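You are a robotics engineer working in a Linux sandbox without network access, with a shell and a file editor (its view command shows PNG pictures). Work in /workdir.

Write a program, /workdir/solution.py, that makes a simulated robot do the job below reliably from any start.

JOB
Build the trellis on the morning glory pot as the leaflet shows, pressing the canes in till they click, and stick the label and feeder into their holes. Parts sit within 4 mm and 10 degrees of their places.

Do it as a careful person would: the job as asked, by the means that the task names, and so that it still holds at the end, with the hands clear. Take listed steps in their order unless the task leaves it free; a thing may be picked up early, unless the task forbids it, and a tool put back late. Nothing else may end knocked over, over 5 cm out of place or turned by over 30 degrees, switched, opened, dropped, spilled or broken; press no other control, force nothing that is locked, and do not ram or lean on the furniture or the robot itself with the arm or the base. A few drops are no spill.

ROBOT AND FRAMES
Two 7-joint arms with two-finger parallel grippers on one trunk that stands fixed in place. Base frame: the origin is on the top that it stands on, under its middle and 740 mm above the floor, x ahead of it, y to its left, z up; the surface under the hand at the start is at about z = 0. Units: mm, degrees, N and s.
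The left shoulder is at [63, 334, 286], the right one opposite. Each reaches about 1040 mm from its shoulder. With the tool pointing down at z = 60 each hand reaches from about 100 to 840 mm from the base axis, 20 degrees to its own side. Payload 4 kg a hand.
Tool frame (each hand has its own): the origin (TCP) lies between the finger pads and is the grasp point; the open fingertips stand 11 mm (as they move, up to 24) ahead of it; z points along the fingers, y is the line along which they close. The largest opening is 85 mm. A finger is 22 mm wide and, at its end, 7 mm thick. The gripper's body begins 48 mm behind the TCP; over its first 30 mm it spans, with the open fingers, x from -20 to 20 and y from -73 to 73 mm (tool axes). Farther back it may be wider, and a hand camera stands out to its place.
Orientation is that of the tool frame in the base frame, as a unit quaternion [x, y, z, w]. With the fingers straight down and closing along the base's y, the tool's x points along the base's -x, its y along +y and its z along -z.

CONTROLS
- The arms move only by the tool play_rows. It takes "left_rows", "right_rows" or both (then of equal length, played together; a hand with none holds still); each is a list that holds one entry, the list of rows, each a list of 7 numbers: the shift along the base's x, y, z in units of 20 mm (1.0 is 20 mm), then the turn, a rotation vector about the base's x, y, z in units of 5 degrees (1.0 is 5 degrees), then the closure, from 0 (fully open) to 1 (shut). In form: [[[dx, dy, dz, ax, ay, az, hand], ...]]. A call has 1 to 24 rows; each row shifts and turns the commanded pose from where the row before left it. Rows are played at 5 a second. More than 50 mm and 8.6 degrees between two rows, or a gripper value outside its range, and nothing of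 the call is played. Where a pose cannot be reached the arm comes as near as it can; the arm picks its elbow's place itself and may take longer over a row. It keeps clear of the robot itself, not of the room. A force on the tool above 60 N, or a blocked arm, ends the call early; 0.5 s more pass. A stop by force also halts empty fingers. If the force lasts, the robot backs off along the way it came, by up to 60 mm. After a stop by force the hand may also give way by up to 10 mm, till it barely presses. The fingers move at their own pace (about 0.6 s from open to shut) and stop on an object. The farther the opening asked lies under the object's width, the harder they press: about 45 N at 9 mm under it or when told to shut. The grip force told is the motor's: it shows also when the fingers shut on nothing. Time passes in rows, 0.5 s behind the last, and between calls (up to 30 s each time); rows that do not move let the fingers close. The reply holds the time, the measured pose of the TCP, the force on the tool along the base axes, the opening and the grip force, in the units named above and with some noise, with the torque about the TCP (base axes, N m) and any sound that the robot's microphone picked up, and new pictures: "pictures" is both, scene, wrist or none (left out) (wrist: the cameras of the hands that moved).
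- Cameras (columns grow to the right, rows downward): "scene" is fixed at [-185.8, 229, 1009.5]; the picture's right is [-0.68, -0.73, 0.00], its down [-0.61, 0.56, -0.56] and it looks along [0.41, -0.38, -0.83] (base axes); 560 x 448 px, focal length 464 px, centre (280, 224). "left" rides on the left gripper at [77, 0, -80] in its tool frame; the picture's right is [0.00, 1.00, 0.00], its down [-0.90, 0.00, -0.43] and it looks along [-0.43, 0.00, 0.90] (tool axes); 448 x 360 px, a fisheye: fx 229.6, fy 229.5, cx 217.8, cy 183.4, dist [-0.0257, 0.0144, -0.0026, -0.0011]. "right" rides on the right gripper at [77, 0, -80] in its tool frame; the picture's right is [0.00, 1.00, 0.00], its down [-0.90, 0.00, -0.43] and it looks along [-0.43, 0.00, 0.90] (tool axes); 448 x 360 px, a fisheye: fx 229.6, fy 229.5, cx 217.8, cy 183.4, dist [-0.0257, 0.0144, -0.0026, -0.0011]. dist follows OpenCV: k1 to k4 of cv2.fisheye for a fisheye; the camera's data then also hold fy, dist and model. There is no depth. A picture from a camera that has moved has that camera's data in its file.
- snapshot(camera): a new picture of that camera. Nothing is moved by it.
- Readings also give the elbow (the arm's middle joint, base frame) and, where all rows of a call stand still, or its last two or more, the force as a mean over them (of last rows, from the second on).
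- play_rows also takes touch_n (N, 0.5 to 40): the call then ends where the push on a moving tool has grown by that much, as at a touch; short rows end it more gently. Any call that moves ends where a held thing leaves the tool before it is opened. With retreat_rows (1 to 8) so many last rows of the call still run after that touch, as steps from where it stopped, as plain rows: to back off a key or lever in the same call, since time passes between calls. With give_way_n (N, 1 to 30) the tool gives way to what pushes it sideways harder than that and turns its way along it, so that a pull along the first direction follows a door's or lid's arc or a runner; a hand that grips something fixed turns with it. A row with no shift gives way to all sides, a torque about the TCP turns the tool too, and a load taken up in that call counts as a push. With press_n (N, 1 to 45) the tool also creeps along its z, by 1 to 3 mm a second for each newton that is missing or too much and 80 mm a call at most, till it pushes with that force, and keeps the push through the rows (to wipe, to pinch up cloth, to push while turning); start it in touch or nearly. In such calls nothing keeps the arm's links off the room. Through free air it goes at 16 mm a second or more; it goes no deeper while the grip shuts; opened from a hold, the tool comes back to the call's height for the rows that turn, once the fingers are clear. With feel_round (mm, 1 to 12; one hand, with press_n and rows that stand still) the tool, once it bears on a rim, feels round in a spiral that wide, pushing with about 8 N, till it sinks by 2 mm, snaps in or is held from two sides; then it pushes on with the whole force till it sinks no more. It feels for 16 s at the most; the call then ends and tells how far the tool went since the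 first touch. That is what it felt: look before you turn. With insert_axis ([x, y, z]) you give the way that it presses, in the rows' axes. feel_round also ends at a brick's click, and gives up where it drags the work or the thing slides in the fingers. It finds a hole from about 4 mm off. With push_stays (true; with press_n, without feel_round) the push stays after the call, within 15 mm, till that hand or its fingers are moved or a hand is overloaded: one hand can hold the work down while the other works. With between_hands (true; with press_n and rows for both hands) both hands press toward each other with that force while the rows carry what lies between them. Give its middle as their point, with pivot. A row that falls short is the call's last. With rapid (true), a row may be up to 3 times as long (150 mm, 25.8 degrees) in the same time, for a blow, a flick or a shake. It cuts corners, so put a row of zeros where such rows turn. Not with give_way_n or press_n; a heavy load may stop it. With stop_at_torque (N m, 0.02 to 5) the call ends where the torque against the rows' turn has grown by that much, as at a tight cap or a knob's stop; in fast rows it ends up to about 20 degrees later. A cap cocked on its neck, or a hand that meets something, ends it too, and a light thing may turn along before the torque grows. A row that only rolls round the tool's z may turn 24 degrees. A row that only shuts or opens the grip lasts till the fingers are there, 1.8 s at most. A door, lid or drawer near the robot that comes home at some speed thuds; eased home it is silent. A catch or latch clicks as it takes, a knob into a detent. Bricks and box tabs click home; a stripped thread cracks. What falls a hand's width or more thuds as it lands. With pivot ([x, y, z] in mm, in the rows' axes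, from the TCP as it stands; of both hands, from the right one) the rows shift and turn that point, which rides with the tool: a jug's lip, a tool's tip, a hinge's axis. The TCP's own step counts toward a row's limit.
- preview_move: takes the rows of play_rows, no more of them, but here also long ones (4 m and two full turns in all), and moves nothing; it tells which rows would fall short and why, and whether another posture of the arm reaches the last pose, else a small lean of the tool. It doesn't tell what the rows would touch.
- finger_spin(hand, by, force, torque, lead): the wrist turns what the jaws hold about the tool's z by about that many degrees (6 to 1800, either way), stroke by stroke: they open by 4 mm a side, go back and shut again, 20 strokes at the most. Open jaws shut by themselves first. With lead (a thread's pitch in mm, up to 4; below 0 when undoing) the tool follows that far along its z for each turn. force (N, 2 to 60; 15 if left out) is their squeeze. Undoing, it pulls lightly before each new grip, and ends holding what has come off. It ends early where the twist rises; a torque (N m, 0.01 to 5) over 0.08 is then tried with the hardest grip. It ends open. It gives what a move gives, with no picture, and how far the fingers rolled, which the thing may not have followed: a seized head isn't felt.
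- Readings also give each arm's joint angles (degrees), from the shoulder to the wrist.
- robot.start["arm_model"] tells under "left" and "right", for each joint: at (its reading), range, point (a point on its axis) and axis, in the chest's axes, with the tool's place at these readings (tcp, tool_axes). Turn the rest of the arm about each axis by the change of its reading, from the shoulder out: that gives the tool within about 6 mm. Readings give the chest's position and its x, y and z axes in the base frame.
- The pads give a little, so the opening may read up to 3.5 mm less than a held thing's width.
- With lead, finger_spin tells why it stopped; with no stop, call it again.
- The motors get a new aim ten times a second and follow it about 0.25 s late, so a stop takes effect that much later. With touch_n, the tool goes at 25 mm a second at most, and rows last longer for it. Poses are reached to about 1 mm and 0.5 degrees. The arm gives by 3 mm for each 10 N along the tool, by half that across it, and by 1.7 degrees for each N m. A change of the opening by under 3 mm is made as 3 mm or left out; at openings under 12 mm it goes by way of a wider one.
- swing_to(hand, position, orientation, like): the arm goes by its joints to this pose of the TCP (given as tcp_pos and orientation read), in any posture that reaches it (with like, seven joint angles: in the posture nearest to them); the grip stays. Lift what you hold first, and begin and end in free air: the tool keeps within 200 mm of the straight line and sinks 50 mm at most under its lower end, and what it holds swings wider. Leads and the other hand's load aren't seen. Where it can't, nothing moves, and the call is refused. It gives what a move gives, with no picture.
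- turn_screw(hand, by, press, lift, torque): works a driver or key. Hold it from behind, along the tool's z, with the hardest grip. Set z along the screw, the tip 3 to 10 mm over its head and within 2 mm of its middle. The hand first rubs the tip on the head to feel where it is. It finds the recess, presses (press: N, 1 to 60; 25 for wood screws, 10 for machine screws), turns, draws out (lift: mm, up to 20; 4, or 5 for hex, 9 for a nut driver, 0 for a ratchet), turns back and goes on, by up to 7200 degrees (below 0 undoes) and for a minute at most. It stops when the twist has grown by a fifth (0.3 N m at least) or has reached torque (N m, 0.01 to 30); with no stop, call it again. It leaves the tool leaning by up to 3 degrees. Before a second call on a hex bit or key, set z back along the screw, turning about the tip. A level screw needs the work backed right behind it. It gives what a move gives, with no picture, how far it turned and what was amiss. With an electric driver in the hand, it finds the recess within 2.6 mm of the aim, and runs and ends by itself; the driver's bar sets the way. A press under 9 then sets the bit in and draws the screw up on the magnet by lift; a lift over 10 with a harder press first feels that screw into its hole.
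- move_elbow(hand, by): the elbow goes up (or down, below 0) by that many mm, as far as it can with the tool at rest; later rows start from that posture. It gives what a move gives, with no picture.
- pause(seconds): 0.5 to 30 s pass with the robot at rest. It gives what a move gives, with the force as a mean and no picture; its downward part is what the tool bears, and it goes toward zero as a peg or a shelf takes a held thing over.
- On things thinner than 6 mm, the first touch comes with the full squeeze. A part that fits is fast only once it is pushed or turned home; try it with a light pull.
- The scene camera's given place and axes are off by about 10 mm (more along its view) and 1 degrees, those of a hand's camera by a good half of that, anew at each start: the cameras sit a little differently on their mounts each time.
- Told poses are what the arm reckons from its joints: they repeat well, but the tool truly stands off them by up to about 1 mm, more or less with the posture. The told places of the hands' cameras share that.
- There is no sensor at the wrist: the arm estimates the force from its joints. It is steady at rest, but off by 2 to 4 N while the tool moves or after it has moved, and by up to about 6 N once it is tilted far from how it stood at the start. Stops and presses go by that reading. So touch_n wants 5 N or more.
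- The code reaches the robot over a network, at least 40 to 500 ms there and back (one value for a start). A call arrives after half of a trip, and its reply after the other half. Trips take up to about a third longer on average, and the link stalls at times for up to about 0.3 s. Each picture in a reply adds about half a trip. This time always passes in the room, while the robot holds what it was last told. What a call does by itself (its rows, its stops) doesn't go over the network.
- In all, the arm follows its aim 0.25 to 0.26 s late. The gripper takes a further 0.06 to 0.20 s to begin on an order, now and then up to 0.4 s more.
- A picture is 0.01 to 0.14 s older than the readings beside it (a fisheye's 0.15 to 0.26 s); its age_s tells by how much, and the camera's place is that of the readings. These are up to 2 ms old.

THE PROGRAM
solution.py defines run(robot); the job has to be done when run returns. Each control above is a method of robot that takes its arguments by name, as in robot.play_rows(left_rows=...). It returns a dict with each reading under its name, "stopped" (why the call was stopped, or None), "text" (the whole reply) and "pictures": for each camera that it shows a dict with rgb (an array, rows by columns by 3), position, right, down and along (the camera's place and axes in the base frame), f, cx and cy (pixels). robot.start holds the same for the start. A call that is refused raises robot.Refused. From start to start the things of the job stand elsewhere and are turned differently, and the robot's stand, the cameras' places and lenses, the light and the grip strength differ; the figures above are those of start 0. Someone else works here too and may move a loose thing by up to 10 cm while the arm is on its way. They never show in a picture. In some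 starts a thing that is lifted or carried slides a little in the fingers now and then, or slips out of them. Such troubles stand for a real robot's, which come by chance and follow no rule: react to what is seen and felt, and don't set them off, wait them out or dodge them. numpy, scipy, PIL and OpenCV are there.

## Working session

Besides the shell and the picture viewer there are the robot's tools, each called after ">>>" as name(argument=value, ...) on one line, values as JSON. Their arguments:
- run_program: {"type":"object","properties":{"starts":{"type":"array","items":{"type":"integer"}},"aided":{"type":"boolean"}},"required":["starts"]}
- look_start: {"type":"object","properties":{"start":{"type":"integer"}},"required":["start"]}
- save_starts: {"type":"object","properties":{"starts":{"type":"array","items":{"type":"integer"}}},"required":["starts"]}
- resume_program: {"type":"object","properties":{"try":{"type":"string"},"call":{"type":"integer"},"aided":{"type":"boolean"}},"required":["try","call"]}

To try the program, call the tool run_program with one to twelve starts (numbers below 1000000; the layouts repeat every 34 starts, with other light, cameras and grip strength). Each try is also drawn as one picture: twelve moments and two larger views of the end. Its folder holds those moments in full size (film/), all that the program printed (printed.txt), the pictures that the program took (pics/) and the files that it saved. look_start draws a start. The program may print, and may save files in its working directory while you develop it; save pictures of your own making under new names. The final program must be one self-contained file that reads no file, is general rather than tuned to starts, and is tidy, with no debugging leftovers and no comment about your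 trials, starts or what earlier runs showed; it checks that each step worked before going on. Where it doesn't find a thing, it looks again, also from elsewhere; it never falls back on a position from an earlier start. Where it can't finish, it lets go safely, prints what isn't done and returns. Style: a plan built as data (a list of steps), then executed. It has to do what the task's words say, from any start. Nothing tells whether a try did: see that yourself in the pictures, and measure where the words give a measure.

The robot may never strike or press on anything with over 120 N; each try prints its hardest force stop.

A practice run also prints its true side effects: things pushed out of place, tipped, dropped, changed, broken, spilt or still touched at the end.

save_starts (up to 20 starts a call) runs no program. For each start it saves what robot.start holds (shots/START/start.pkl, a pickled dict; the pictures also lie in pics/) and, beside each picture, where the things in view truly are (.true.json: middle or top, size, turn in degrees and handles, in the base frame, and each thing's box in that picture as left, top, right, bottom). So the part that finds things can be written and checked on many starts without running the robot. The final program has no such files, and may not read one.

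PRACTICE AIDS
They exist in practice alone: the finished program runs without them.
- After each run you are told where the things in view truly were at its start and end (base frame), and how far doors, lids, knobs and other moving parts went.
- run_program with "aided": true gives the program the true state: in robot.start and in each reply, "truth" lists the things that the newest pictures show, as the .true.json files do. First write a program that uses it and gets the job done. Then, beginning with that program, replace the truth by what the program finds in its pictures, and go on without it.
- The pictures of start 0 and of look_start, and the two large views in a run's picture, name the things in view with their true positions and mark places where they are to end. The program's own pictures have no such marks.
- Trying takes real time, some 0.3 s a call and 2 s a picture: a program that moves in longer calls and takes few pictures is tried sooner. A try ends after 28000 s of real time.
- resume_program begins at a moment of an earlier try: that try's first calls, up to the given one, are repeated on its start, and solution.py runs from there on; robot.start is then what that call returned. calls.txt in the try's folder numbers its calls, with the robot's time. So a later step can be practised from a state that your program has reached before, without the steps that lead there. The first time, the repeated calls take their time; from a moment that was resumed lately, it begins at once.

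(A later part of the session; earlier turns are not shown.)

```bash
cd /workdir && cat src/c_vision.py src/d_find.py
```

```text
# ---------------------------------------------------------------- the parts

SOCKET_RING, RIM_TOP, SOIL_TOP = 94.0, 115.0, 100.5
LABEL_HOLE, FEEDER_HOLE = (-42.0, 20.0, SOIL_TOP), (-24.0, -36.0, SOIL_TOP)
CANE_LENGTH, CANE_RADIUS, CANE_SHOULDER, CANE_COLLAR, TIP_RADIUS = 275.0, 5.0, 257.0, 136.0, 2.8
LABEL_STAKE, LABEL_LENGTH, FEEDER_SPIKE, FEEDER_LENGTH, FEEDER_RADIUS = 54.0, 89.0, 40.0, 112.0, 11.0
HOOPS, HOOP_HEIGHT = ("yellow", "red"), 12.0
CORNERS = (45, 135, 225, 315)
SOCKET_FLOOR = 85.0
CANE_TOP = SOCKET_FLOOR + CANE_LENGTH


def corner(angle, height):
    """Where a socket, a cane or a hoop's eye lies, from the pot's or hoop's middle."""
    return SOCKET_RING * direction(angle, 0) + height * Z


# An outline is a list of (colour channel, samples). A sample is a point on an edge, the edge's
# direction there, and the direction toward the side where the channel is brighter.

def arc(centre, radius, count, bright_side, start=0, end=360):
    out = direction(start + (end - start) * (np.arange(count) + 0.5) / count, np.zeros(count)).T
    return np.stack([centre + radius * out, np.cross(Z, out), bright_side * out], 1)


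def line(a, b, count, bright_side):
    points = a + (b - a) * (np.arange(count)[:, None] + 0.5) / count
    return np.stack([points, np.tile(unit(b - a), (count, 1)), np.tile(bright_side, (count, 1))], 1)


def rectangle(centre, half_x, half_y, bright_side):
    return np.vstack([line(centre + s * u - 0.7 * v, centre + s * u + 0.7 * v, 4, bright_side * s * unit(u))
                      for u, v in ((half_x * X, half_y * Y), (half_y * Y, half_x * X)) for s in (1, -1)])


def rod_sides(low, high, radius, count, eye):
    toward, lean = unit(eye * [1, 1, 0]), min(radius / np.hypot(*eye[:2]), 0.9)
    sides = [s * np.sqrt(1 - lean ** 2) * np.cross(Z, toward) + lean * toward for s in (1, -1)]
    return np.vstack([line(radius * s + low * Z, radius * s + high * Z, count, -s) for s in sides])


def rod_end(height, outward, radius, rounding, eye):
    """The silhouette of a rod's rounded end."""
    centre = (height - outward * rounding) * Z
    sight = unit(eye - centre)
    middle = heading(sight) + (180 if sight[2] * outward > 0 else 0)
    edge = arc(centre, radius - rounding, 7, 1, middle - 25, middle + 25)
    normal = unit(np.cross(edge[:, 1], sight))
    normal *= np.sign(normal @ (outward * Z + 0.5 * direction(middle, 0)))[:, None]
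    return np.stack([edge[:, 0] + rounding * normal, edge[:, 1], -normal], 1)


def pot_outline(_eye):
    blue = [arc(RIM_TOP * Z, 77.5, 40, 1)]
    for a in CORNERS:
        blue += [arc(RIM_TOP * Z, 84.7, 8, -1, a + 15, a + 75), arc(corner(a, RIM_TOP), 5.5, 14, 1),
                 arc(corner(a, RIM_TOP), 10.5, 12, -1, a - 120, a + 120)]
    white = [rectangle(LABEL_HOLE, 2, 6.5, 1), rectangle(LABEL_HOLE, 5.5, 10, -1),
             rectangle(FEEDER_HOLE, 4.2, 4.2, 1), rectangle(FEEDER_HOLE, 7.8, 7.8, -1)]
    return [("blue", np.vstack(blue)), ("white", np.vstack(white))]


def hoop_top():
    edges = []
    for a in CORNERS:
        edges += [arc(HOOP_HEIGHT * Z, r, 8, side, a + 12, a + 78) for r, side in ((91.4, 1), (96.6, -1))]
        edges += [arc(corner(a, HOOP_HEIGHT), 10.3, 6, -1, b - 60, b + 60) for b in (a, a + 180)]
    return np.vstack(edges)


def eye_holes(radius, count):
    return np.vstack([arc(corner(a, HOOP_HEIGHT), radius, count, 1) for a in CORNERS])


def yellow_outline(_eye):
    return [("yellow", np.vstack([hoop_top(), eye_holes(6.2, 12)]))]


def red_outline(eye):
    edges = hoop_top()
    edges[((eye - edges[:, 0]) * edges[:, 2]).sum(1) < 0, 0, 2] = 0
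    holes = eye_holes(3.6, 8)
    return [("red", edges), ("light", holes[np.linalg.norm(holes[:, 0] - eye, axis=1) < 230])]


def cane_top(eye):
    return np.vstack([rod_sides(CANE_SHOULDER - 50, CANE_SHOULDER - 3, CANE_RADIUS, 7, eye),
                      rod_sides(CANE_SHOULDER + 3, CANE_LENGTH - 2, TIP_RADIUS, 6, eye),
                      rod_end(CANE_LENGTH, 1, TIP_RADIUS, 1.5, eye)])


def cane_outline(eye):
    return [("green", np.vstack([rod_end(0, -1, CANE_RADIUS, 1.5, eye), rod_sides(3, 30, CANE_RADIUS, 8, eye),
                                 rod_sides(30, CANE_COLLAR - 10, CANE_RADIUS, 12, eye),
                                 rod_sides(CANE_COLLAR - 3, CANE_COLLAR - 1, 8, 2, eye),
                                 rod_sides(CANE_COLLAR + 6, CANE_SHOULDER - 50, CANE_RADIUS, 8, eye), cane_top(eye)]))]


def tips_outline(eye):
    """The upper ends of the four standing canes, in the pot's frame."""
    feet = [corner(a, SOCKET_FLOOR) for a in CORNERS]
    return [("green", np.vstack([cane_top(eye - foot) + [foot, 0 * Z, 0 * Z] for foot in feet]))]


def feeder_outline(eye):
    body = [rod_sides(FEEDER_SPIKE + 6, FEEDER_LENGTH - 6, FEEDER_RADIUS, 14, eye),
            rod_end(FEEDER_LENGTH, 1, FEEDER_RADIUS, 5, eye), rod_end(FEEDER_SPIKE, -1, FEEDER_RADIUS, 5, eye)]
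    return [("green", np.vstack(body)), ("white", np.vstack([rod_sides(2, 28, 4, 8, eye), rod_end(0, -1, 4, 1, eye)]))]


def box_silhouette(centre, half, eye):
    edges = []
    for k, s, t in itertools.product(range(3), (1, -1), (1, -1)):
        along, u, v = np.roll(np.eye(3), k, 0) * [[1], [s], [t]]
        middle = centre + (u + v) * half
        if ((eye - middle) @ u > 0) != ((eye - middle) @ v > 0):
            reach = 0.9 * along * half
            edges.append(line(middle - reach, middle + reach, int(along @ half / 2) + 1, -unit(u + v)))
    return np.vstack(edges)


def label_outline(eye):
    plate = box_silhouette((LABEL_STAKE + LABEL_LENGTH) / 2 * Z, (1.5, 25, (LABEL_LENGTH - LABEL_STAKE) / 2), eye)
    edges = np.vstack([plate, box_silhouette(LABEL_STAKE / 2 * Z, (1.5, 6, LABEL_STAKE / 2), eye)])
    joint = (np.abs(edges[:, 0, 1]) < 7) & (np.abs(edges[:, 0, 2] - LABEL_STAKE) < 1)
    return [("white", edges[~joint])]


def leaflet_outline(_eye):
    foot, rise = -96 * X, 80 * X + 160 * Z
    sides = [line(foot + s * 210 * Y, foot + s * 210 * Y + rise, 12, -s * Y) for s in (1, -1)]
    return [("paper", np.vstack([line(foot - 210 * Y, foot + 210 * Y, 36, unit(rise))] + sides))]


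OUTLINES = {"pot": pot_outline, "yellow": yellow_outline, "red": red_outline, "tips": tips_outline,
            "cane": cane_outline, "feeder": feeder_outline, "label": label_outline, "leaflet": leaflet_outline}


# ---------------------------------------------------------------- pictures

WOOD = np.float32([170, 135, 95])
CHANNELS = {"blue": lambda r, g, b: b - 0.5 * r,
            "green": lambda r, g, b: 1.5 * (g - 0.6 * r - 0.4 * b),
            "yellow": lambda r, g, b: 0.5 * (r + g) - 0.7 * b,
            "red": lambda r, g, b: 1.5 * (r - 1.26 * g),
            "light": lambda r, g, b: r,
            "paper": lambda r, g, b: 250 * np.clip(b / (r + 1), 0.55, 0.75),
            "white": lambda r, g, b: 2 * np.minimum(np.minimum(r, g), b) - np.maximum(np.maximum(r, g), b)}


class Camera:
    """A hand camera: how it sits on its mount, and its colour balance."""

    def __init__(self):
        self.mount, self.gain, self.calibrated = np.eye(4), np.ones(3, np.float32), False

    def balance(self, rgb):
        """The picture with the table's wood brought to a standard colour."""
        hue, saturation, value = cv2.split(cv2.cvtColor(rgb, cv2.COLOR_RGB2HSV))
        wood = (hue > 9) & (hue < 23) & (saturation > 70) & (saturation < 160) & (value > 60)
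        if wood.mean() > 0.12:
            self.gain = WOOD / np.median(rgb[wood], 0).astype(np.float32)
        return rgb * self.gain


class View:
    """One picture of a fisheye hand camera. Balls (centres, radii) hide what lies behind them."""

    def __init__(self, picture, camera, balls):
        self.lens, self.camera, self.rgb = picture, camera, camera.balance(picture["rgb"])
        axes = np.column_stack([picture["right"], picture["down"], picture["along"]])
        self.told = frame(picture["position"], Rotation.from_matrix(axes).as_matrix())
        self.layers, self.depth = {}, np.zeros(self.rgb.shape[:2], np.float32)
        cv2.circle(self.depth, (int(picture["cx"]), int(picture["cy"])), int(picture["f"]), 1e4, -1)
        self.depth[:5], self.depth[-5:], self.depth[:, :5], self.depth[:, -5:] = 0, 0, 0, 0
        self.depth = self.behind(*balls).depth

    @property
    def pose(self):
        return self.told @ self.camera.mount

    def behind(self, centres, radii):
        """The same view with more of it hidden."""
        local = carry(inverse(self.pose), centres)
        far, cover = np.linalg.norm(local, axis=1), np.full_like(self.depth, 1e4)
        for i, pixel in sorted(enumerate(self.project(centres)), key=lambda item: radii[item[0]] - far[item[0]]):
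            if local[i, 2] > max(0.2 * far[i], radii[i]):
                size = self.lens["f"] * np.arcsin(radii[i] / far[i])
                cv2.circle(cover, pixel.astype(int).tolist(), int(size) + 1, far[i] - radii[i], -1)
        view = copy.copy(self)
        view.depth = np.minimum(self.depth, cover)
        return view

    def project(self, points):
        lens, p = self.lens, carry(inverse(self.pose), points)
        across = np.hypot(p[..., 0], p[..., 1]) + 1e-9
        angle = np.minimum(np.arctan2(across, p[..., 2]), 1.4)
        scale = angle * np.polyval(np.r_[lens["dist"][::-1], 1], angle ** 2) / across
        return p[..., :2] * scale[..., None] * [lens["f"], lens["fy"]] + [lens["cx"], lens["cy"]]

    def shows(self, points, pixels):
        u, v = np.moveaxis(np.clip(pixels, 0, np.array(self.depth.shape[::-1]) - 1).astype(int), -1, 0)
        return np.linalg.norm(points - self.pose[:3, 3], axis=-1) < self.depth[v, u]

    def sample(self, name, pixels):
        if name not in self.layers:
            self.layers[name] = cv2.GaussianBlur(CHANNELS[name](*cv2.split(self.rgb)), (0, 0), 0.6)
        return cv2.remap(self.layers[name], pixels.astype(np.float32), None, cv2.INTER_CUBIC,
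                         borderMode=cv2.BORDER_REPLICATE)


# ---------------------------------------------------------------- fitting outlines to pictures

@dataclass
class Guess:
    """A thing's pose, and how far it may be off along and about its own axes.

    A fit counts the edge samples that agree (votes), and their share in the worst view (support).
    """
    kind: str
    pose: np.ndarray
    doubt: tuple
    hidden_below: float = -np.inf
    support: float = 0.0
    votes: int = 0


def edges_in_view(view, guess):
    """For each channel: the outline's points in the thing's frame, their pixels and normals."""
    found = []
    for channel, edge in OUTLINES[guess.kind](carry(inverse(guess.pose), view.pose[:3, 3])):
        edge = edge[carry(guess.pose, edge[:, 0])[:, 2] > guess.hidden_below]
        pixels, along, toward = (view.project(carry(guess.pose, edge[:, 0] + 0.1 * d))
                                 for d in (0, edge[:, 1], edge[:, 2]))
        normals = unit(along - pixels)[:, ::-1] * [1, -1]
        normals *= np.sign(((toward - pixels) * normals).sum(1))[:, None]
        seen = view.shows(carry(guess.pose, edge[:, 0]), pixels)
        if seen.any():
            found.append((channel, edge[seen, 0], pixels[seen], normals[seen]))
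    return found


def best_shift(view, edges, reach):
    """The shift in the picture that lays an outline on the strongest edges."""
    shifts = np.mgrid[-reach:reach + 1, -reach:reach + 1].reshape(2, -1).T
    score = -0.3 * np.hypot(*shifts.T)
    for channel, _, pixels, normals in edges:
        bright, dark = (view.sample(channel, (pixels + s * normals)[:, None] + shifts) for s in (1, -1))
        score += np.clip(bright - dark, -25, 25).sum(0)
    return shifts[np.argmax(score)]


def find_edges(view, channel, pixels, normals, reach):
    """How far along its normal each edge really lies, and how clear it is (0 to 1)."""
    steps = np.arange(-reach - 1, reach + 1.01, 0.25)
    profile = view.sample(channel, pixels[:, None] + steps[:, None] * normals[:, None])
    rise, steps = profile[:, 6:] - profile[:, :-6], steps[3:-3]
    peak = np.argmax(rise, 1)
    inner = np.clip(peak, 1, len(steps) - 2)
    a, b, c = (rise[np.arange(len(rise)), inner + k] for k in (-1, 0, 1))
    offset = steps[inner] + 0.25 * np.clip(0.5 * (a - c) / np.minimum(a - 2 * b + c, -1e-6), -1, 1)
    return offset, (peak == inner) * np.clip((b - 6) / 12, 0, 1)


def fit(views, guesses, search=8, calibrate=False, stray=0.4):
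    """Moves the guesses, and with calibrate the camera's mount, until outlines and pictures agree.

    Further unknowns: how much thinner each thing looks (pixels) and how far each camera strays (mm).
    """
    doubt = np.r_[np.concatenate([(*g.doubt, 0.15) for g in guesses]), np.full(3 * len(views), stray),
                  np.array([6, 6, 8, 1, 1, 1]) * calibrate]
    prior, total = 1 / np.maximum(doubt, 1e-4) ** 2, np.zeros(len(doubt))
    for stage, reach in enumerate((3, 4, 3, 2, 1.5, 1.5)):
        parts = [(np.zeros((0, len(doubt))), [], [], np.zeros((0, 2)))]
        for (i, view), (j, guess) in itertools.product(enumerate(views), enumerate(guesses)):
            own = 7 * len(guesses) + 3 * i + np.arange(3)
            pose = frame(total[own]) @ guess.pose
            edges = edges_in_view(view, replace(guess, pose=pose))
            start = best_shift(view, edges, search) if stage == 0 else np.zeros(2)
            for channel, points, pixels, normals in edges:
                offset, weight = find_edges(view, channel, pixels + start, normals, reach)
                world = carry(pose, points)
                slope = np.stack([((view.project(world + 0.05 * d) - pixels) * normals).sum(1) * 20
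                                  for d in (X, Y, Z)], 1)
                row = np.zeros((len(points), len(doubt)))
                row[:, own], row[:, 7 * j + 6] = slope, 1
                for place, where, sign in ((slice(7 * j, 7 * j + 6), pose, 1), (slice(-6, None), view.pose, -1)):
                    local = slope @ where[:3, :3]
                    row[:, place] = sign * np.hstack([local, np.radians(np.cross(carry(inverse(where), world), local))])
                parts.append((row, offset + normals @ start - total[7 * j + 6], weight, np.tile((i, j), (len(row), 1))))
        rows, misses, weights, owners = map(np.concatenate, zip(*parts))
        step = np.zeros(len(doubt))
        for scale in (20, 8, 4, 2, 1, 1) if stage == 0 else (1.5, 1, 0.6, 0.5):
            weighted = rows.T * 2 * weights / (1 + ((misses - rows @ step) / scale) ** 2)
            step = np.linalg.solve(weighted @ rows + np.diag(prior), weighted @ misses - prior * total)
        total += step
        for j, guess in enumerate(guesses):
            guess.pose = guess.pose @ nudge(step[7 * j:7 * j + 6])
        if calibrate:
            views[0].camera.mount = views[0].camera.mount @ nudge(step[-6:])
    agree = (weights > 0.3) & (np.abs(misses - rows @ step) < 1.1)
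    for j, guess in enumerate(guesses):
        by_view = [agree[(owners == (i, j)).all(1)] for i in range(len(views))]
        guess.support = min(seen.sum() / max(len(seen), 15) for seen in by_view) * (abs(total[7 * j + 6]) < 0.9)
        guess.votes = sum(seen.sum() for seen in by_view)
    return guesses


# ---------------------------------------------------------------- finding things on the table

MAP_STEP, MAP_REACH = 3.0, 600.0
BLOCK_FLOOR, REST_HEIGHT = 6.0, 16.5
LENGTH = {"cane": CANE_LENGTH, "feeder": FEEDER_LENGTH, "label": LABEL_LENGTH}


def lying(kind, height):
    """A long part on its side: its x points up."""
    return shift(z=height) @ turn(Y, -90) @ shift(z=-LENGTH[kind] / 2)


# For each kind: the ways it can rest, as supplied or fallen, and the turns to try them at.
RESTING = {"pot": ([np.eye(4)], range(0, 360, 3)),
           "leaflet": ([np.eye(4)], np.arange(-45, 45, 1.0)),
           "yellow": ([np.eye(4)], range(0, 90, 2)),
           "red": ([np.eye(4)], range(0, 90, 2)),
           "cane": ([lying("cane", REST_HEIGHT), lying("cane", 7)], range(0, 360, 2)),
           "feeder": ([shift(z=BLOCK_FLOOR), lying("feeder", FEEDER_RADIUS)], range(0, 360, 8)),
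           "label": ([shift(z=BLOCK_FLOOR), lying("label", 1.5)], range(0, 360, 6))}
LEAST_VOTES = {"pot": 110, "leaflet": 26, "yellow": 80, "red": 65, "cane": 62, "feeder": 28, "label": 28}


def middle(kind, pose):
    return carry(pose, LENGTH.get(kind, 0) / 2 * Z)


def at_rest(kind, pose, height_doubt=0.3):
    """A guess for a thing that rests somewhere near that pose."""
    up = np.abs(pose[2, :3]) > 0.7
    in_block = kind in LENGTH and up[2] and pose[2, 3] < 30
    return Guess(kind, pose, (*np.where(up, height_doubt, 15), *np.where(up, 8, 0.5)),
                 37 if in_block else -np.inf)


def sweep(view, kind, resting, count):
    """The places and turns at which the resting thing's outline meets the most edges."""
    offsets = np.arange(-MAP_REACH, MAP_REACH, MAP_STEP)
    ground = np.stack(np.meshgrid(view.pose[0, 3] + offsets, view.pose[1, 3] + offsets, [0.0], indexing="ij"), -1)[:, :, 0]
    maps, pairs, margin = {}, [], 90

    def map_of(channel, level):
        if (channel, level) not in maps:
            points = ground + level * MAP_STEP * Z
            pixels = view.project(points)
            values, seen = view.sample(channel, pixels), view.shows(points, pixels)
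            plain = CHANNELS[channel](*WOOD)
            maps[channel, level] = np.pad(np.where(seen, values - plain, 0), margin).astype(np.int16)
        return maps[channel, level]

    standing = kind in LENGTH and resting[2, 2] > 0.7
    eye = carry(inverse(resting), (-300 * standing, 0, 400))
    for channel, edge in OUTLINES[kind](eye):
        edge = edge[carry(resting, edge[:, 0])[:, 2] > at_rest(kind, resting).hidden_below]
        pairs += [(channel, carry(resting, [point + 2.5 * toward, point - 2.5 * toward]))
                  for point, _, toward in edge[::1 + len(edge) // 60]]
    best, best_yaw = np.full(ground.shape[:2], -1, np.int16), np.zeros(ground.shape[:2])
    for yaw in RESTING[kind][1]:
        score, spin = np.zeros_like(best), turn(Z, yaw)
        for channel, pair in pairs:
            bright, dark = (map_of(channel, k)[margin + i:, margin + j:][:len(best), :len(best)]
                            for i, j, k in np.round(carry(spin, pair) / MAP_STEP).astype(int))
            score += cv2.min(cv2.max(cv2.subtract(bright, dark), -20), 20)
        best_yaw[score > best], best = yaw, np.maximum(best, score)
    poses = []
    for _ in range(count):
        i, j = np.unravel_index(np.argmax(best), best.shape)
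        poses.append(frame(ground[i, j]) @ turn(Z, best_yaw[i, j]) @ resting)
        along = poses[-1][1::-1, 2] * LENGTH.get(kind, 0) / MAP_STEP
        cv2.line(best, *(np.int32((j, i) + s * along).tolist() for s in (1, -1)), -1, 18)
    return poses


def look_alikes(kind, pose):
    """Poses that are easily taken for this one."""
    if kind == "pot":
        return [pose @ turn(Z, a) for a in (0, 90, 180, 270)]
    if kind == "cane":
        return [pose, pose @ shift(z=CANE_LENGTH) @ turn(X, 180)]
    return [pose]


def refine(views, kind, pose, search=8, height_doubt=0.3):
    """The best fit of a thing that rests near that pose."""
    guesses = [fit(views, [at_rest(kind, alike, height_doubt)], search)[0] for alike in look_alikes(kind, pose)]
    return max(guesses, key=lambda guess: guess.votes)


def find(views, kind, fallen=False):
    """The pose of the clearest thing of that kind, or None."""
    guesses = [refine([view], kind, pose, 2, 1 if view.camera.calibrated else 6) for view in views
               for resting in RESTING[kind][0][:1 + fallen] for pose in sweep(view, kind, resting, 4)]
    clear = [guess for guess in guesses if guess.support > 0.75 and guess.votes >= LEAST_VOTES[kind]]
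    return max(clear, key=lambda guess: guess.votes * guess.support ** 2).pose if clear else None


def table_edges(views):
    """The table's far and right edge, as far as bare wood is seen to reach."""
    xs, ys = np.arange(100, 1100, 5.0), np.arange(-1500, 700, 5.0)
    ground = np.stack(np.meshgrid(xs, ys, [0.0], indexing="ij"), -1)[:, :, 0]
    wood = np.zeros(ground.shape[:2], bool)
    for view in views:
        pixels = view.project(ground)
        rgb = cv2.remap(cv2.blur(view.rgb, (3, 3)), pixels.astype(np.float32), None, cv2.INTER_LINEAR) / WOOD
        near = np.linalg.norm(ground - view.pose[:3, 3], axis=2) < 2 * view.pose[2, 3]
        wood |= near & view.shows(ground, pixels) & (rgb[..., 2] < 1.06 * rgb[..., 0]) & (rgb[..., 0] > 0.4)
    _, labels, stats, _ = cv2.connectedComponentsWithStats(cv2.morphologyEx(np.uint8(wood), cv2.MORPH_OPEN, np.ones((5, 5))))
    table = labels == 1 + np.argmax(stats[1:, cv2.CC_STAT_AREA])
    return xs[table.sum(1) > 20].max(), ys[table.sum(0) > 20].min()
```

```bash
cd /workdir && cat src/b_arm.py; cat dev/logwrap.py dev/full.py dev/x0.py dev/x1.py dev/build.sh
```

```text
# ---------------------------------------------------------------- arm model and path planning

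JOINT_LIMIT = np.array([160, 115, 160, 138, 160, 110, 152.0])
LEAST_ELBOW_BEND = 14
JOINT_WEIGHT = np.array([1, 1, 0.7, 0.8, 0.4, 0.5, 0.25])
SWING_MARGIN = 25


def spin_about(axis, angles):
    """Rotation matrices about one axis, for an array of angles in radians."""
    k = np.cross(np.eye(3), axis)
    return (np.eye(3) + np.sin(angles)[:, None, None] * k
            + (1 - np.cos(angles))[:, None, None] * (k @ k))


def zyz(matrices):
    """Both sets of z-y-z Euler angles of each rotation matrix."""
    m = matrices
    first = np.stack([np.arctan2(m[:, 1, 2], m[:, 0, 2]), np.arccos(np.clip(m[:, 2, 2], -1, 1)),
                      np.arctan2(m[:, 2, 1], -m[:, 2, 0])], 1)
    return first, first * [1, -1, 1] + [np.pi, 0, np.pi]


def gripper_balls(opening):
    """Balls (x, y, z, radius) that cover the hand, in the tool frame."""
    wide, ahead = opening / 85, 13 * np.sqrt(max(0, 1 - (opening / 85) ** 2))
    pad = opening / 2 + 4
    balls = [(0, 0, z, 45) for z in (-145, -185, -225, -265)]
    balls += [(0, 0, -110, 41), (0, 0, -75, 27), (85, 0, -98, 26), (55, 0, -115, 20)]
    for side in (1, -1):
        balls += [(side * 5.5, s * pad, ahead + z, 6) for s in (1, -1) for z in (5, -6, -17)]
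        balls += [(0, side * (pad + 9), ahead - 38, 17),
                  (0, side * (38 + 20 * wide), -47 - 17 * wide, 16),
                  (0, side * (50 + 8 * wide), -66 - 20 * wide, 16)]
    return np.array(balls, float)


class Arm:
    """Kinematics of one arm, worked out for many postures at once."""

    def __init__(self, model, chest):
        self.points, self.axes = carry(chest, model["point"]), unit(np.array(model["axis"]) @ chest[:3, :3].T)
        tool = Rotation.from_matrix(np.array(model["tool_axes"]).T).as_matrix()
        self.tool = chest @ frame(model["tcp"], tool)
        tools, points, axes = self.chain(-np.array([model["at"]]))
        self.tool, self.points, self.axes = tools[0], points[0], axes[0]
        up, across = self.axes[0] * np.sign(self.axes[0, 2]), self.axes[1]
        self.upright = np.column_stack([np.cross(across, up), across, up])
        self.signs = np.sign((self.axes * np.array([up, across] * 3 + [up])).sum(1))
        self.shoulder = self.points[0] + up * ((self.points[1] - self.points[0]) @ up)
        self.lengths = np.diff(np.vstack([self.points[[1, 3, 5]], self.tool[:3, 3]]) @ up)

    def chain(self, q):
        """Tool poses, joint points and joint axes."""
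        axes, origin = np.tile(np.eye(3), (len(q), 1, 1)), np.zeros((len(q), 3))
        points, joint_axes = [], []
        for point, axis, angles in zip(self.points, self.axes, np.radians(q).T):
            points.append(axes @ point + origin)
            joint_axes.append(axes @ axis)
            axes = axes @ spin_about(axis, angles)
            origin = points[-1] - axes @ point
        tools = np.tile(np.eye(4), (len(q), 1, 1))
        tools[:, :3, :3], tools[:, :3, 3] = axes, origin
        return tools @ self.tool, np.stack(points, 1), np.stack(joint_axes, 1)

    def follow(self, q, goals, rounds=2):
        """Least joint motion toward the goal poses, as the robot makes it; also what is left."""
        for _ in range(rounds + 1):
            tools, points, axes = self.chain(q)
            spin = 0.5 * np.cross(tools[:, :3, :3], goals[:, :3, :3], axis=1).sum(2)
            error = np.hstack([(goals[:, :3, 3] - tools[:, :3, 3]) / 1000, spin])
            jac = np.concatenate([np.cross(axes, tools[:, None, :3, 3] - points) / 1000, axes], 2)
            normal = jac.transpose(0, 2, 1) @ jac + 1e-5 * np.eye(6)
            q = q + np.degrees(jac @ np.linalg.solve(normal, error[..., None]))[..., 0]
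        return q, np.linalg.norm(error, axis=1) * 1000

    def postures(self, goals, swivels):
        """Postures that reach the goals: goal number, elbow swivel and joint angles of each."""
        which = np.repeat(np.arange(len(goals)), len(swivels))
        swivel = np.tile(swivels, len(goals))
        upper, fore, hand = self.lengths
        reach = goals[which, :3, 3] - hand * goals[which, :3, 2] - self.shoulder
        far, ahead = np.linalg.norm(reach, axis=1), unit(reach)
        along = np.clip((far ** 2 + upper ** 2 - fore ** 2) / (2 * far * upper), -1, 0.999)
        side = unit(np.cross(Z, ahead))
        s = np.radians(swivel)[:, None]
        out = np.cos(s) * np.cross(ahead, side) + np.sin(s) * side
        arm_z = along[:, None] * ahead + np.sqrt(1 - along ** 2)[:, None] * out
        arm_y = self.signs[3] * np.cross(out, ahead)
        arm = np.stack([np.cross(arm_y, arm_z), arm_y, arm_z], 2)
        bend = self.signs[3] * np.arccos(np.clip((far ** 2 - upper ** 2 - fore ** 2) / (2 * upper * fore), -1, 1))
        wrist = ((arm @ spin_about(Y, bend)).transpose(0, 2, 1) @ goals[which, :3, :3]
                 @ self.tool[:3, :3].T @ self.upright)
        q = np.vstack([np.column_stack([a, bend, b]) for a in zyz(self.upright.T @ arm) for b in zyz(wrist)])
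        q = (np.degrees(q) * self.signs + 180) % 360 - 180
        which, swivel = np.tile(which, 4), np.tile(swivel, 4)
        keep = self.slack(q) > -8
        q, left = self.follow(q[keep], goals[which[keep]], 4)
        good = (left < 0.5) & (self.slack(q) > 0)
        return which[keep][good], swivel[keep][good], q[good]

    @staticmethod
    def slack(q):
        """How many degrees the postures stay off the joint limits."""
        return np.minimum((JOINT_LIMIT - np.abs(q)).min(1), q[:, 3] - LEAST_ELBOW_BEND)

    def balls(self, q, hand_balls):
        """Centres and radii of balls that cover upper arm (5), elbow and forearm (9) and hand."""
        tools, points, axes = self.chain(q)
        shoulder, elbow, wrist = points[:, 1], points[:, 3], points[:, 5]
        links = ([shoulder + f * (elbow - shoulder) for f in (0.25, 0.4, 0.55, 0.7, 0.85)]
                 + [elbow + s * axes[:, 3] for s in (28, -28)]
                 + [elbow + f * (wrist - elbow) for f in (0.17, 0.33, 0.5, 0.67, 0.83)]
                 + [wrist + s * axes[:, 5] for s in (24, -24)])
        hand = hand_balls[:, :3] @ tools[:, :3, :3].transpose(0, 2, 1) + tools[:, None, :3, 3]
        radii = np.r_[[54] * 5, [50] * 2, [48] * 5, [44] * 2, hand_balls[:, 3]]
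        return np.concatenate([np.stack(links, 1), hand], 1), radii


def block(pose, top, half=(0, 0), radius=0):
    """An obstacle that stands on the table: an upright box with rounded corners."""
    return (pose[0, 3], pose[1, 3], np.radians(heading(pose[:2, 0])), *half, radius, top)


def ball_gap(a, a_radii, b, b_radii):
    squares = (a ** 2).sum(-1)[..., None] + (b ** 2).sum(-1)[..., None, :] - 2 * a @ np.swapaxes(b, -1, -2)
    return (np.sqrt(np.maximum(squares, 0)) - a_radii[:, None] - b_radii).min((-1, -2))


@dataclass
class Space:
    """What one arm has to keep clear of."""
    arm: Arm
    hand_balls: np.ndarray
    blocks: list
    walls: tuple
    floor: float
    other_arm: tuple = None
    room: np.ndarray = None     # points that are better left free

    def gaps(self, centres):
        """Distance of points from the blocks, the walls and the floor."""
        x, y, z = np.moveaxis(centres, -1, 0)
        gap = np.minimum(np.minimum(self.walls[0] - x, y - self.walls[1]), z - self.floor)
        for bx, by, yaw, half_x, half_y, radius, top in self.blocks:
            c, s = np.cos(yaw), np.sin(yaw)
            u = np.maximum(np.abs(c * (x - bx) + s * (y - by)) - half_x, 0)
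            v = np.maximum(np.abs(c * (y - by) - s * (x - bx)) - half_y, 0)
            beside, above = np.hypot(u, v) - radius, z - top
            outside = np.hypot(np.maximum(beside, 0), np.maximum(above, 0))
            gap = np.minimum(gap, outside + np.minimum(np.maximum(beside, above), 0))
        return gap

    def clearance(self, q):
        """Least distance of each posture from anything: (arm links, hand)."""
        centres, radii = self.arm.balls(q, self.hand_balls)
        gaps = self.gaps(centres) - radii
        column = self.arm.shoulder - np.outer([0, 70, 140, 210], Z)
        links = np.minimum(gaps[:, :14].min(1), ball_gap(centres[:, 9:], radii[9:], column, np.full(4, 60)))
        links = np.minimum(links, ball_gap(centres[:, 14:], radii[14:], centres[:, :9], radii[:9]) + 15)
        if self.other_arm is not None:
            links = np.minimum(links, ball_gap(centres, radii, *self.other_arm))
        return links, gaps[:, 14:].min(1)

    def rank(self, options, now, least=0.0):
        """Rates ways of making straight moves through poses. Options are (cost, poses).

        Returns (cost, option number, first posture) of all that work, the best first.
        """
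        paths = np.array([poses for _, poses in options])
        swivels = np.arange(-75, 76, 15.0)
        which, swivel, first = self.arm.postures(paths[:, 0], swivels)
        if len(paths) == 1 and np.abs(step_between(self.arm.chain(now[None])[0][0], paths[0, 0])).max() < 3:
            which, swivel, first = np.r_[which, 0], np.r_[swivel, 0], np.vstack([first, now])
        cost = (np.array([c for c, _ in options])[which] + 0.004 * swivel ** 2
                + 0.08 * np.linalg.norm((first - now) * JOINT_WEIGHT, axis=1))
        stages = [paths[:, 0]]
        for a, b in zip(paths.transpose(1, 0, 2, 3), paths.transpose(1, 0, 2, 3)[1:]):
            count = int(np.linalg.norm(b[:, :3, 3] - a[:, :3, 3], axis=1).max() // 25) + 1
            stages += [a + (b - a) * k / count for k in range(1, count + 1)]
        q, worst = first, np.zeros(len(first))
        for goals in stages:
            if not len(q):
                return []
            moved, left = self.arm.follow(q, goals[which])
            (links, hand), slack = self.clearance(moved), self.arm.slack(moved)
            worst = np.maximum(worst, 0.6 * np.maximum(60 - links, 0) + 1.5 * np.maximum(12 - hand, 0)
                               + 0.8 * np.maximum(18 - slack, 0) + np.maximum(20 - np.abs(moved[:, 5]), 0))
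            keep = ((left < 1) & (links > least + 12) & (hand > least) & (slack > 0)
                    & (np.abs(moved - q).max(1) < 15))
            which, cost, worst, first, q = which[keep], cost[keep], worst[keep], first[keep], moved[keep]
        cost = cost + worst
        if self.room is not None and len(q):
            centres, radii = self.arm.balls(q, self.hand_balls)
            cost += 0.4 * np.maximum(200 - ball_gap(centres, radii, self.room, np.zeros(len(self.room))), 0)
        return [(cost[i], which[i], first[i]) for i in np.argsort(cost)]

    def route(self, start, goals, costs):
        """The best of the goal postures that can be reached, and the postures on the way; or None.

        Between these the joints can turn evenly without anything being touched.
        """
        def gap(q):
            return np.minimum(*self.clearance(q))

        ends = np.vstack([start, goals])
        end_gaps = np.minimum(gap(ends) - 2, SWING_MARGIN)

        def free(q):
            off = np.abs((q[:, None] - ends) * JOINT_WEIGHT).sum(2)
            return gap(q) >= np.minimum((end_gaps + 0.5 * off).min(1), SWING_MARGIN)

        def free_between(a, b):
            q = np.linspace(a, b, int(np.abs((b - a) * JOINT_WEIGHT).sum() / 1.5) + 2)
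            return free(q[::8]).all() and free(q).all()

        if free_between(start, goals[0]):
            return 0, [goals[0]]
        random, nodes, q = np.random.default_rng(0), [ends], ends
        for level in range(1, 9):
            tools = self.arm.chain(q)[0]
            tools[:, :3, 3] += 25 * Z - 15 * tools[:, :3, 2]
            q = self.arm.follow(q, tools)[0]
            nodes += [q] if level in (2, 5, 8) else [q[:1]]
        nodes = np.vstack(nodes)
        share = random.uniform(size=(900, 1))
        nodes = np.vstack([nodes, share * q[0] + (1 - share) * nodes[random.integers(len(nodes), size=900)]
                           + random.normal(size=(900, 7)) * random.uniform(3, 35, (900, 1))])
        keep = (self.arm.slack(nodes) > 0) & free(nodes)
        keep[:len(ends)] = True
        nodes = nodes[keep][:330]
        far = np.linalg.norm((nodes[:, None] - nodes) * JOINT_WEIGHT, axis=2)
        linked = far <= np.sort(far, 1)[:, [min(14, len(far) - 1)]]
        linked[0, :len(ends)] = True
        length = csr_matrix((linked | linked.T) * (0.06 * far + 1))
        checked = set()
        for _ in range(500):
            total, before = dijkstra(length, indices=0, return_predecessors=True)
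            path = [1 + np.argmin(total[1:len(ends)] + costs)]
            if not np.isfinite(total[path[0]]):
                break
            while path[-1] != 0:
                path.append(before[path[-1]])
            for a, b in zip(path, path[1:]):
                if (a, b) not in checked and not free_between(nodes[a], nodes[b]):
                    length[a, b] = length[b, a] = np.inf
                    break
                checked.add((a, b))
            else:
                way = [0]
                while way[-1] != path[0]:
                    ahead = path[:path.index(way[-1])]
                    way.append(next(n for n in ahead if n == ahead[-1] or free_between(nodes[way[-1]], nodes[n])))
                return path[0] - 1, list(nodes[way[1:]])
        return None


import pickle, time, traceback, os
np.set_printoptions(precision=2,suppress=True,linewidth=220)
def six(p): return step_between(np.eye(4),p)
class Logged:
    def __init__(s,r): s.r=r; s.start=r.start; s.Refused=r.Refused; s.n=0; s.log=[]; s.truth=r.start.get('truth'); s.quiet=False; s.fits=[]; s.known=list(s.truth or []); s.busy=lambda:[]
    def __getattr__(s,name):
        def f(**kw):
            try: r=getattr(s.r,name)(**kw)
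            except s.r.Refused as e:
                print('   REFUSED',name,str(e)[:200]); raise
            s.n+=1
            if r.get('truth'):
                for a in r['truth']:
                    o=[b for b in s.known if b['name']==a['name']]
                    if a['name']!='green cane':
                        if o and np.abs(np.array(a['centre'])-o[0]['centre']).max()>2.5 and a['name'] not in s.busy(): print('  MOVED',a['name'],o[0]['centre'],o[0]['yaw'],'->',a['centre'],a['yaw'],a['tilt'])
                        s.known=[b for b in s.known if b['name']!=a['name']]+[a]
                s.truth=r['truth']
            if name=='snapshot':
                s.log.append((s.n,kw['camera'],r['pictures'][kw['camera']],r.get('truth'))); s.quiet or print(f'   #{s.n} snap {kw["camera"]}'); return r
            h=kw.get('hand') or ('left' if 'left_rows' in kw else 'right' if 'right_rows' in kw else None)
            ex=[l[:110] for l in r['text'].split('\n') if l and not l.startswith(('left_','right_','chest','time','hardest','stops so','pictures')) and 'allow a turn' not in l]
            if h and (ex or name!='swing_to' and not s.quiet):
                o={k:v for k,v in kw.items() if k not in('hand','left_rows','right_rows','position','orientation','like')}
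                print(f"   #{s.n} t{r['time']} {name[:5]} {h[0]} {o or ''} p{r[h+'_tcp_pos']} F{r[h+'_contact_force']} w{r[h+'_grip_width']}/{r[h+'_finger_force']}",ex or '')
            elif ex: print('   #',s.n,name,ex)
            return r
        return f
    def save(s): pickle.dump(dict(log=s.log,fits=s.fits),open('log.pkl','wb'))
TRUE={'pot':'morning glory pot','label':'plant label','feeder':'plant feeder','cane':'green cane','yellow':'yellow hoop','red':'red hoop','leaflet':'trellis leaflet','tips':'morning glory pot'}
def versus(truth,g):
    c=[a for a in truth or [] if a['name']==TRUE[g.kind]]
    m=carry(g.pose,{'pot':106,'tips':106,'yellow':6,'red':6}.get(g.kind,LENGTH.get(g.kind,0)/2)*Z)
    if not c: return f'at {m}'
    a=min(c,key=lambda a:np.linalg.norm(a['centre']-m))
    return f"at {m} err {m-a['centre']} yaw {heading(g.pose[:2,0]):.1f}/{a['yaw']} tilt {angle_between(g.pose[:3,2],Z):.1f}/{a['tilt']}"
ROB=None; _fit=fit
def show(name,g): print(f'  fit{getattr(g,"no","")} {name} {g.kind} sup {g.support:.2f} v{g.votes} moved {g.moved}',versus(ROB.truth,g))
def fit(views,guesses,*a,**k):
    import sys
    before=[g.pose.copy() for g in guesses]; out=_fit(views,guesses,*a,**k); f=sys._getframe(1); names=[]
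    while f and len(names)<6: names.append(f.f_code.co_name); f=f.f_back
    if 'find' not in names:
        ROB.fits.append((ROB.n,names[0],[(next((n for n,_,p,_ in ROB.log if p is v.lens),0),v.camera.mount.copy(),v.depth.astype('f2') if 0 else None) for v in views],[(g.kind,b,g.pose.copy(),g.doubt,g.hidden_below) for g,b in zip(guesses,before)]))
        for g,b in zip(guesses,before):
            g.no=len(ROB.fits)-1; g.moved=six(inverse(b)@g.pose)
            if names[0] not in('measure','thread','check_seated'): show(names[0],g)
    return out
def note(name,x):
    if name=='steered': print('  steered error',step_between(x[1],x[0].pose),'aim',step_between(x[1],x[0].aim))
    elif name=='eyes': show(f'eyes {x[1]} after wiggle {x[2]}',x[0])
    else:
        for g in x: show(name,g)
def dump(b,k):
    c=b.cell
    pickle.dump(dict(k=k,n=ROB.n,job={a:v for a,v in vars(b).items() if a!='cell'},cell={a:v for a,v in vars(c).items() if a not in('hands','first_views')},
        hands=[dict(mount=h.camera.mount,gain=h.camera.gain,cal=h.camera.calibrated,parked=h.parked,load=h.load,grasp=h.grasp,closure=h.closure,aim=h.aim) for h in c.hands]),open(f'state{k}.pkl','wb'))
    print(f'=== step {k} at call {ROB.n}:',PLAN[k].title)
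def restore(robot,path):
    d=pickle.load(open(path,'rb')); st=pickle.load(open('/workdir/shots/5/start.pkl','rb'))
    robot.start=dict(robot.start,pictures=st['pictures']); b=Builder(robot); vars(b).update(d['job']); vars(b.cell).update(d['cell']); robot.n=d['n']
    for h,e in zip(b.cell.hands,d['hands']):
        h.camera.mount,h.camera.gain,h.camera.calibrated,h.parked,h.load,h.grasp,h.closure,h.aim=[e[k] for k in('mount','gain','cal','parked','load','grasp','closure','aim')]
    return b,d['k']
RESUME=None
def run(robot):
    global ROB
    ROB=robot=Logged(robot)
    b,k0=restore(robot,RESUME) if RESUME else (Builder(robot),0)
    res='DONE'; t0=time.time()
    try:
        for k,step in list(enumerate(PLAN))[k0:]:
            robot.busy=lambda: [TRUE[kind_of(step.arguments[0])]] if step.arguments else []
            dump(b,k)
            if not carry_out(b,step): res='GAVE UP at '+step.title; break
    except Exception: print(traceback.format_exc()); res='CRASH'
    robot.save(); print('RESULT',res,f'real {time.time()-t0:.0f}s cpu {time.process_time():.0f}s')
OUTLINES['top']=lambda eye:[('green',cane_top(eye))]
def setup(robot,path):
    global ROB
    ROB=robot=Logged(robot); robot.quiet=True; robot.busy=lambda:["yellow hoop","red hoop"]
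    b,k=restore(robot,path)
    for h in b.cell.hands: h.aim=h.pose; h.closure=1.0 if h.width<20 else 0.0; h.parked=False
    return b
class Probe:
    def __init__(s,b,hand,kind,pot,hoop):
        s.b,s.hand,s.kind=b,hand,kind; s.pot=pot; s.hoop=hoop; s.grasp=None; s.k=0
    def __call__(s,tag,pic=False):
        c=s.b.cell; V=[c.look(h) for h in c.hands]; h=s.hand
        if s.grasp is not None: s.hoop=h.pose@inverse(s.grasp)
        t,g=_fit(V,[Guess('tips',s.pot,(3,3,0.5,0,0,1.5)),Guess(s.kind,s.hoop,(4,4,8,3,3,2))],5,stray=0.7)
        s.pot=t.pose; s.hoop=g.pose; s.grasp=inverse(g.pose)@h.pose; out=[]
        for a in CORNERS:
            u,=_fit(V,[Guess('top',s.pot@frame(corner(a,85)),(1.5,1.5,0.3,0,0,0))],1,stray=0.01)
            out.append(np.r_[(carry(g.pose,corner(a,0))-carry(u.pose,257*Z))[:2],carry(g.pose,corner(a,0))[2]-342])
        T={a['name'][-3:]:(a['centre'],a['yaw'],a['tilt']) for a in ROB.truth if a['name'] in('morning glory pot',s.kind+' hoop')}
        print(tag,'F',h.force,'hoop',six(g.pose)[:3].round(1),round(heading(g.pose[:2,0]),2),'tips',six(t.pose)[:2].round(1),round(heading(t.pose[:2,0]),2),'eyes',' '.join(str(o.round(1)) for o in out),'ct',[a['tilt'] for a in ROB.truth if 'cane' in a['name'] and a['centre'][2]>100],T.get('pot'))
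        return np.array(out)
def mv(h,*six_,**k): return h.play([np.array(six_+(0,)*(6-len(six_)),float)],**k)
def run(robot):
    b=setup(robot,'/workdir/runs/012_start9/state7.pkl'); L,R=b.cell.hands
    P=Probe(b,R,'yellow',b.cell.things['pot'],shift(405.3,-409.8,348)@turn(Z,-0.7))
    P('start'); base=R.pose
    for dx,dy in ((0,0),(-0.7,0),(0.7,0),(0,0.7),(0,-0.7),(-0.7,0.7),(0,0)):
        g=shift(dx,dy,0)@base
        R.line(raised(g,8)); R.steer(g,4); P(f'at {dx},{dy}')
        for k in range(3):
            mv(R,0,0,-1.5); e=P('   down')
        R.line(raised(R.aim,5),2)
    ROB.save()
#!/bin/bash
cd /workdir; cat src/a_head.py src/b_arm.py src/c_vision.py $(ls src/d_*.py 2>/dev/null) src/e_hand.py src/f_cell.py "$@" > solution.py; python3 -m py_compile solution.py && echo built
```

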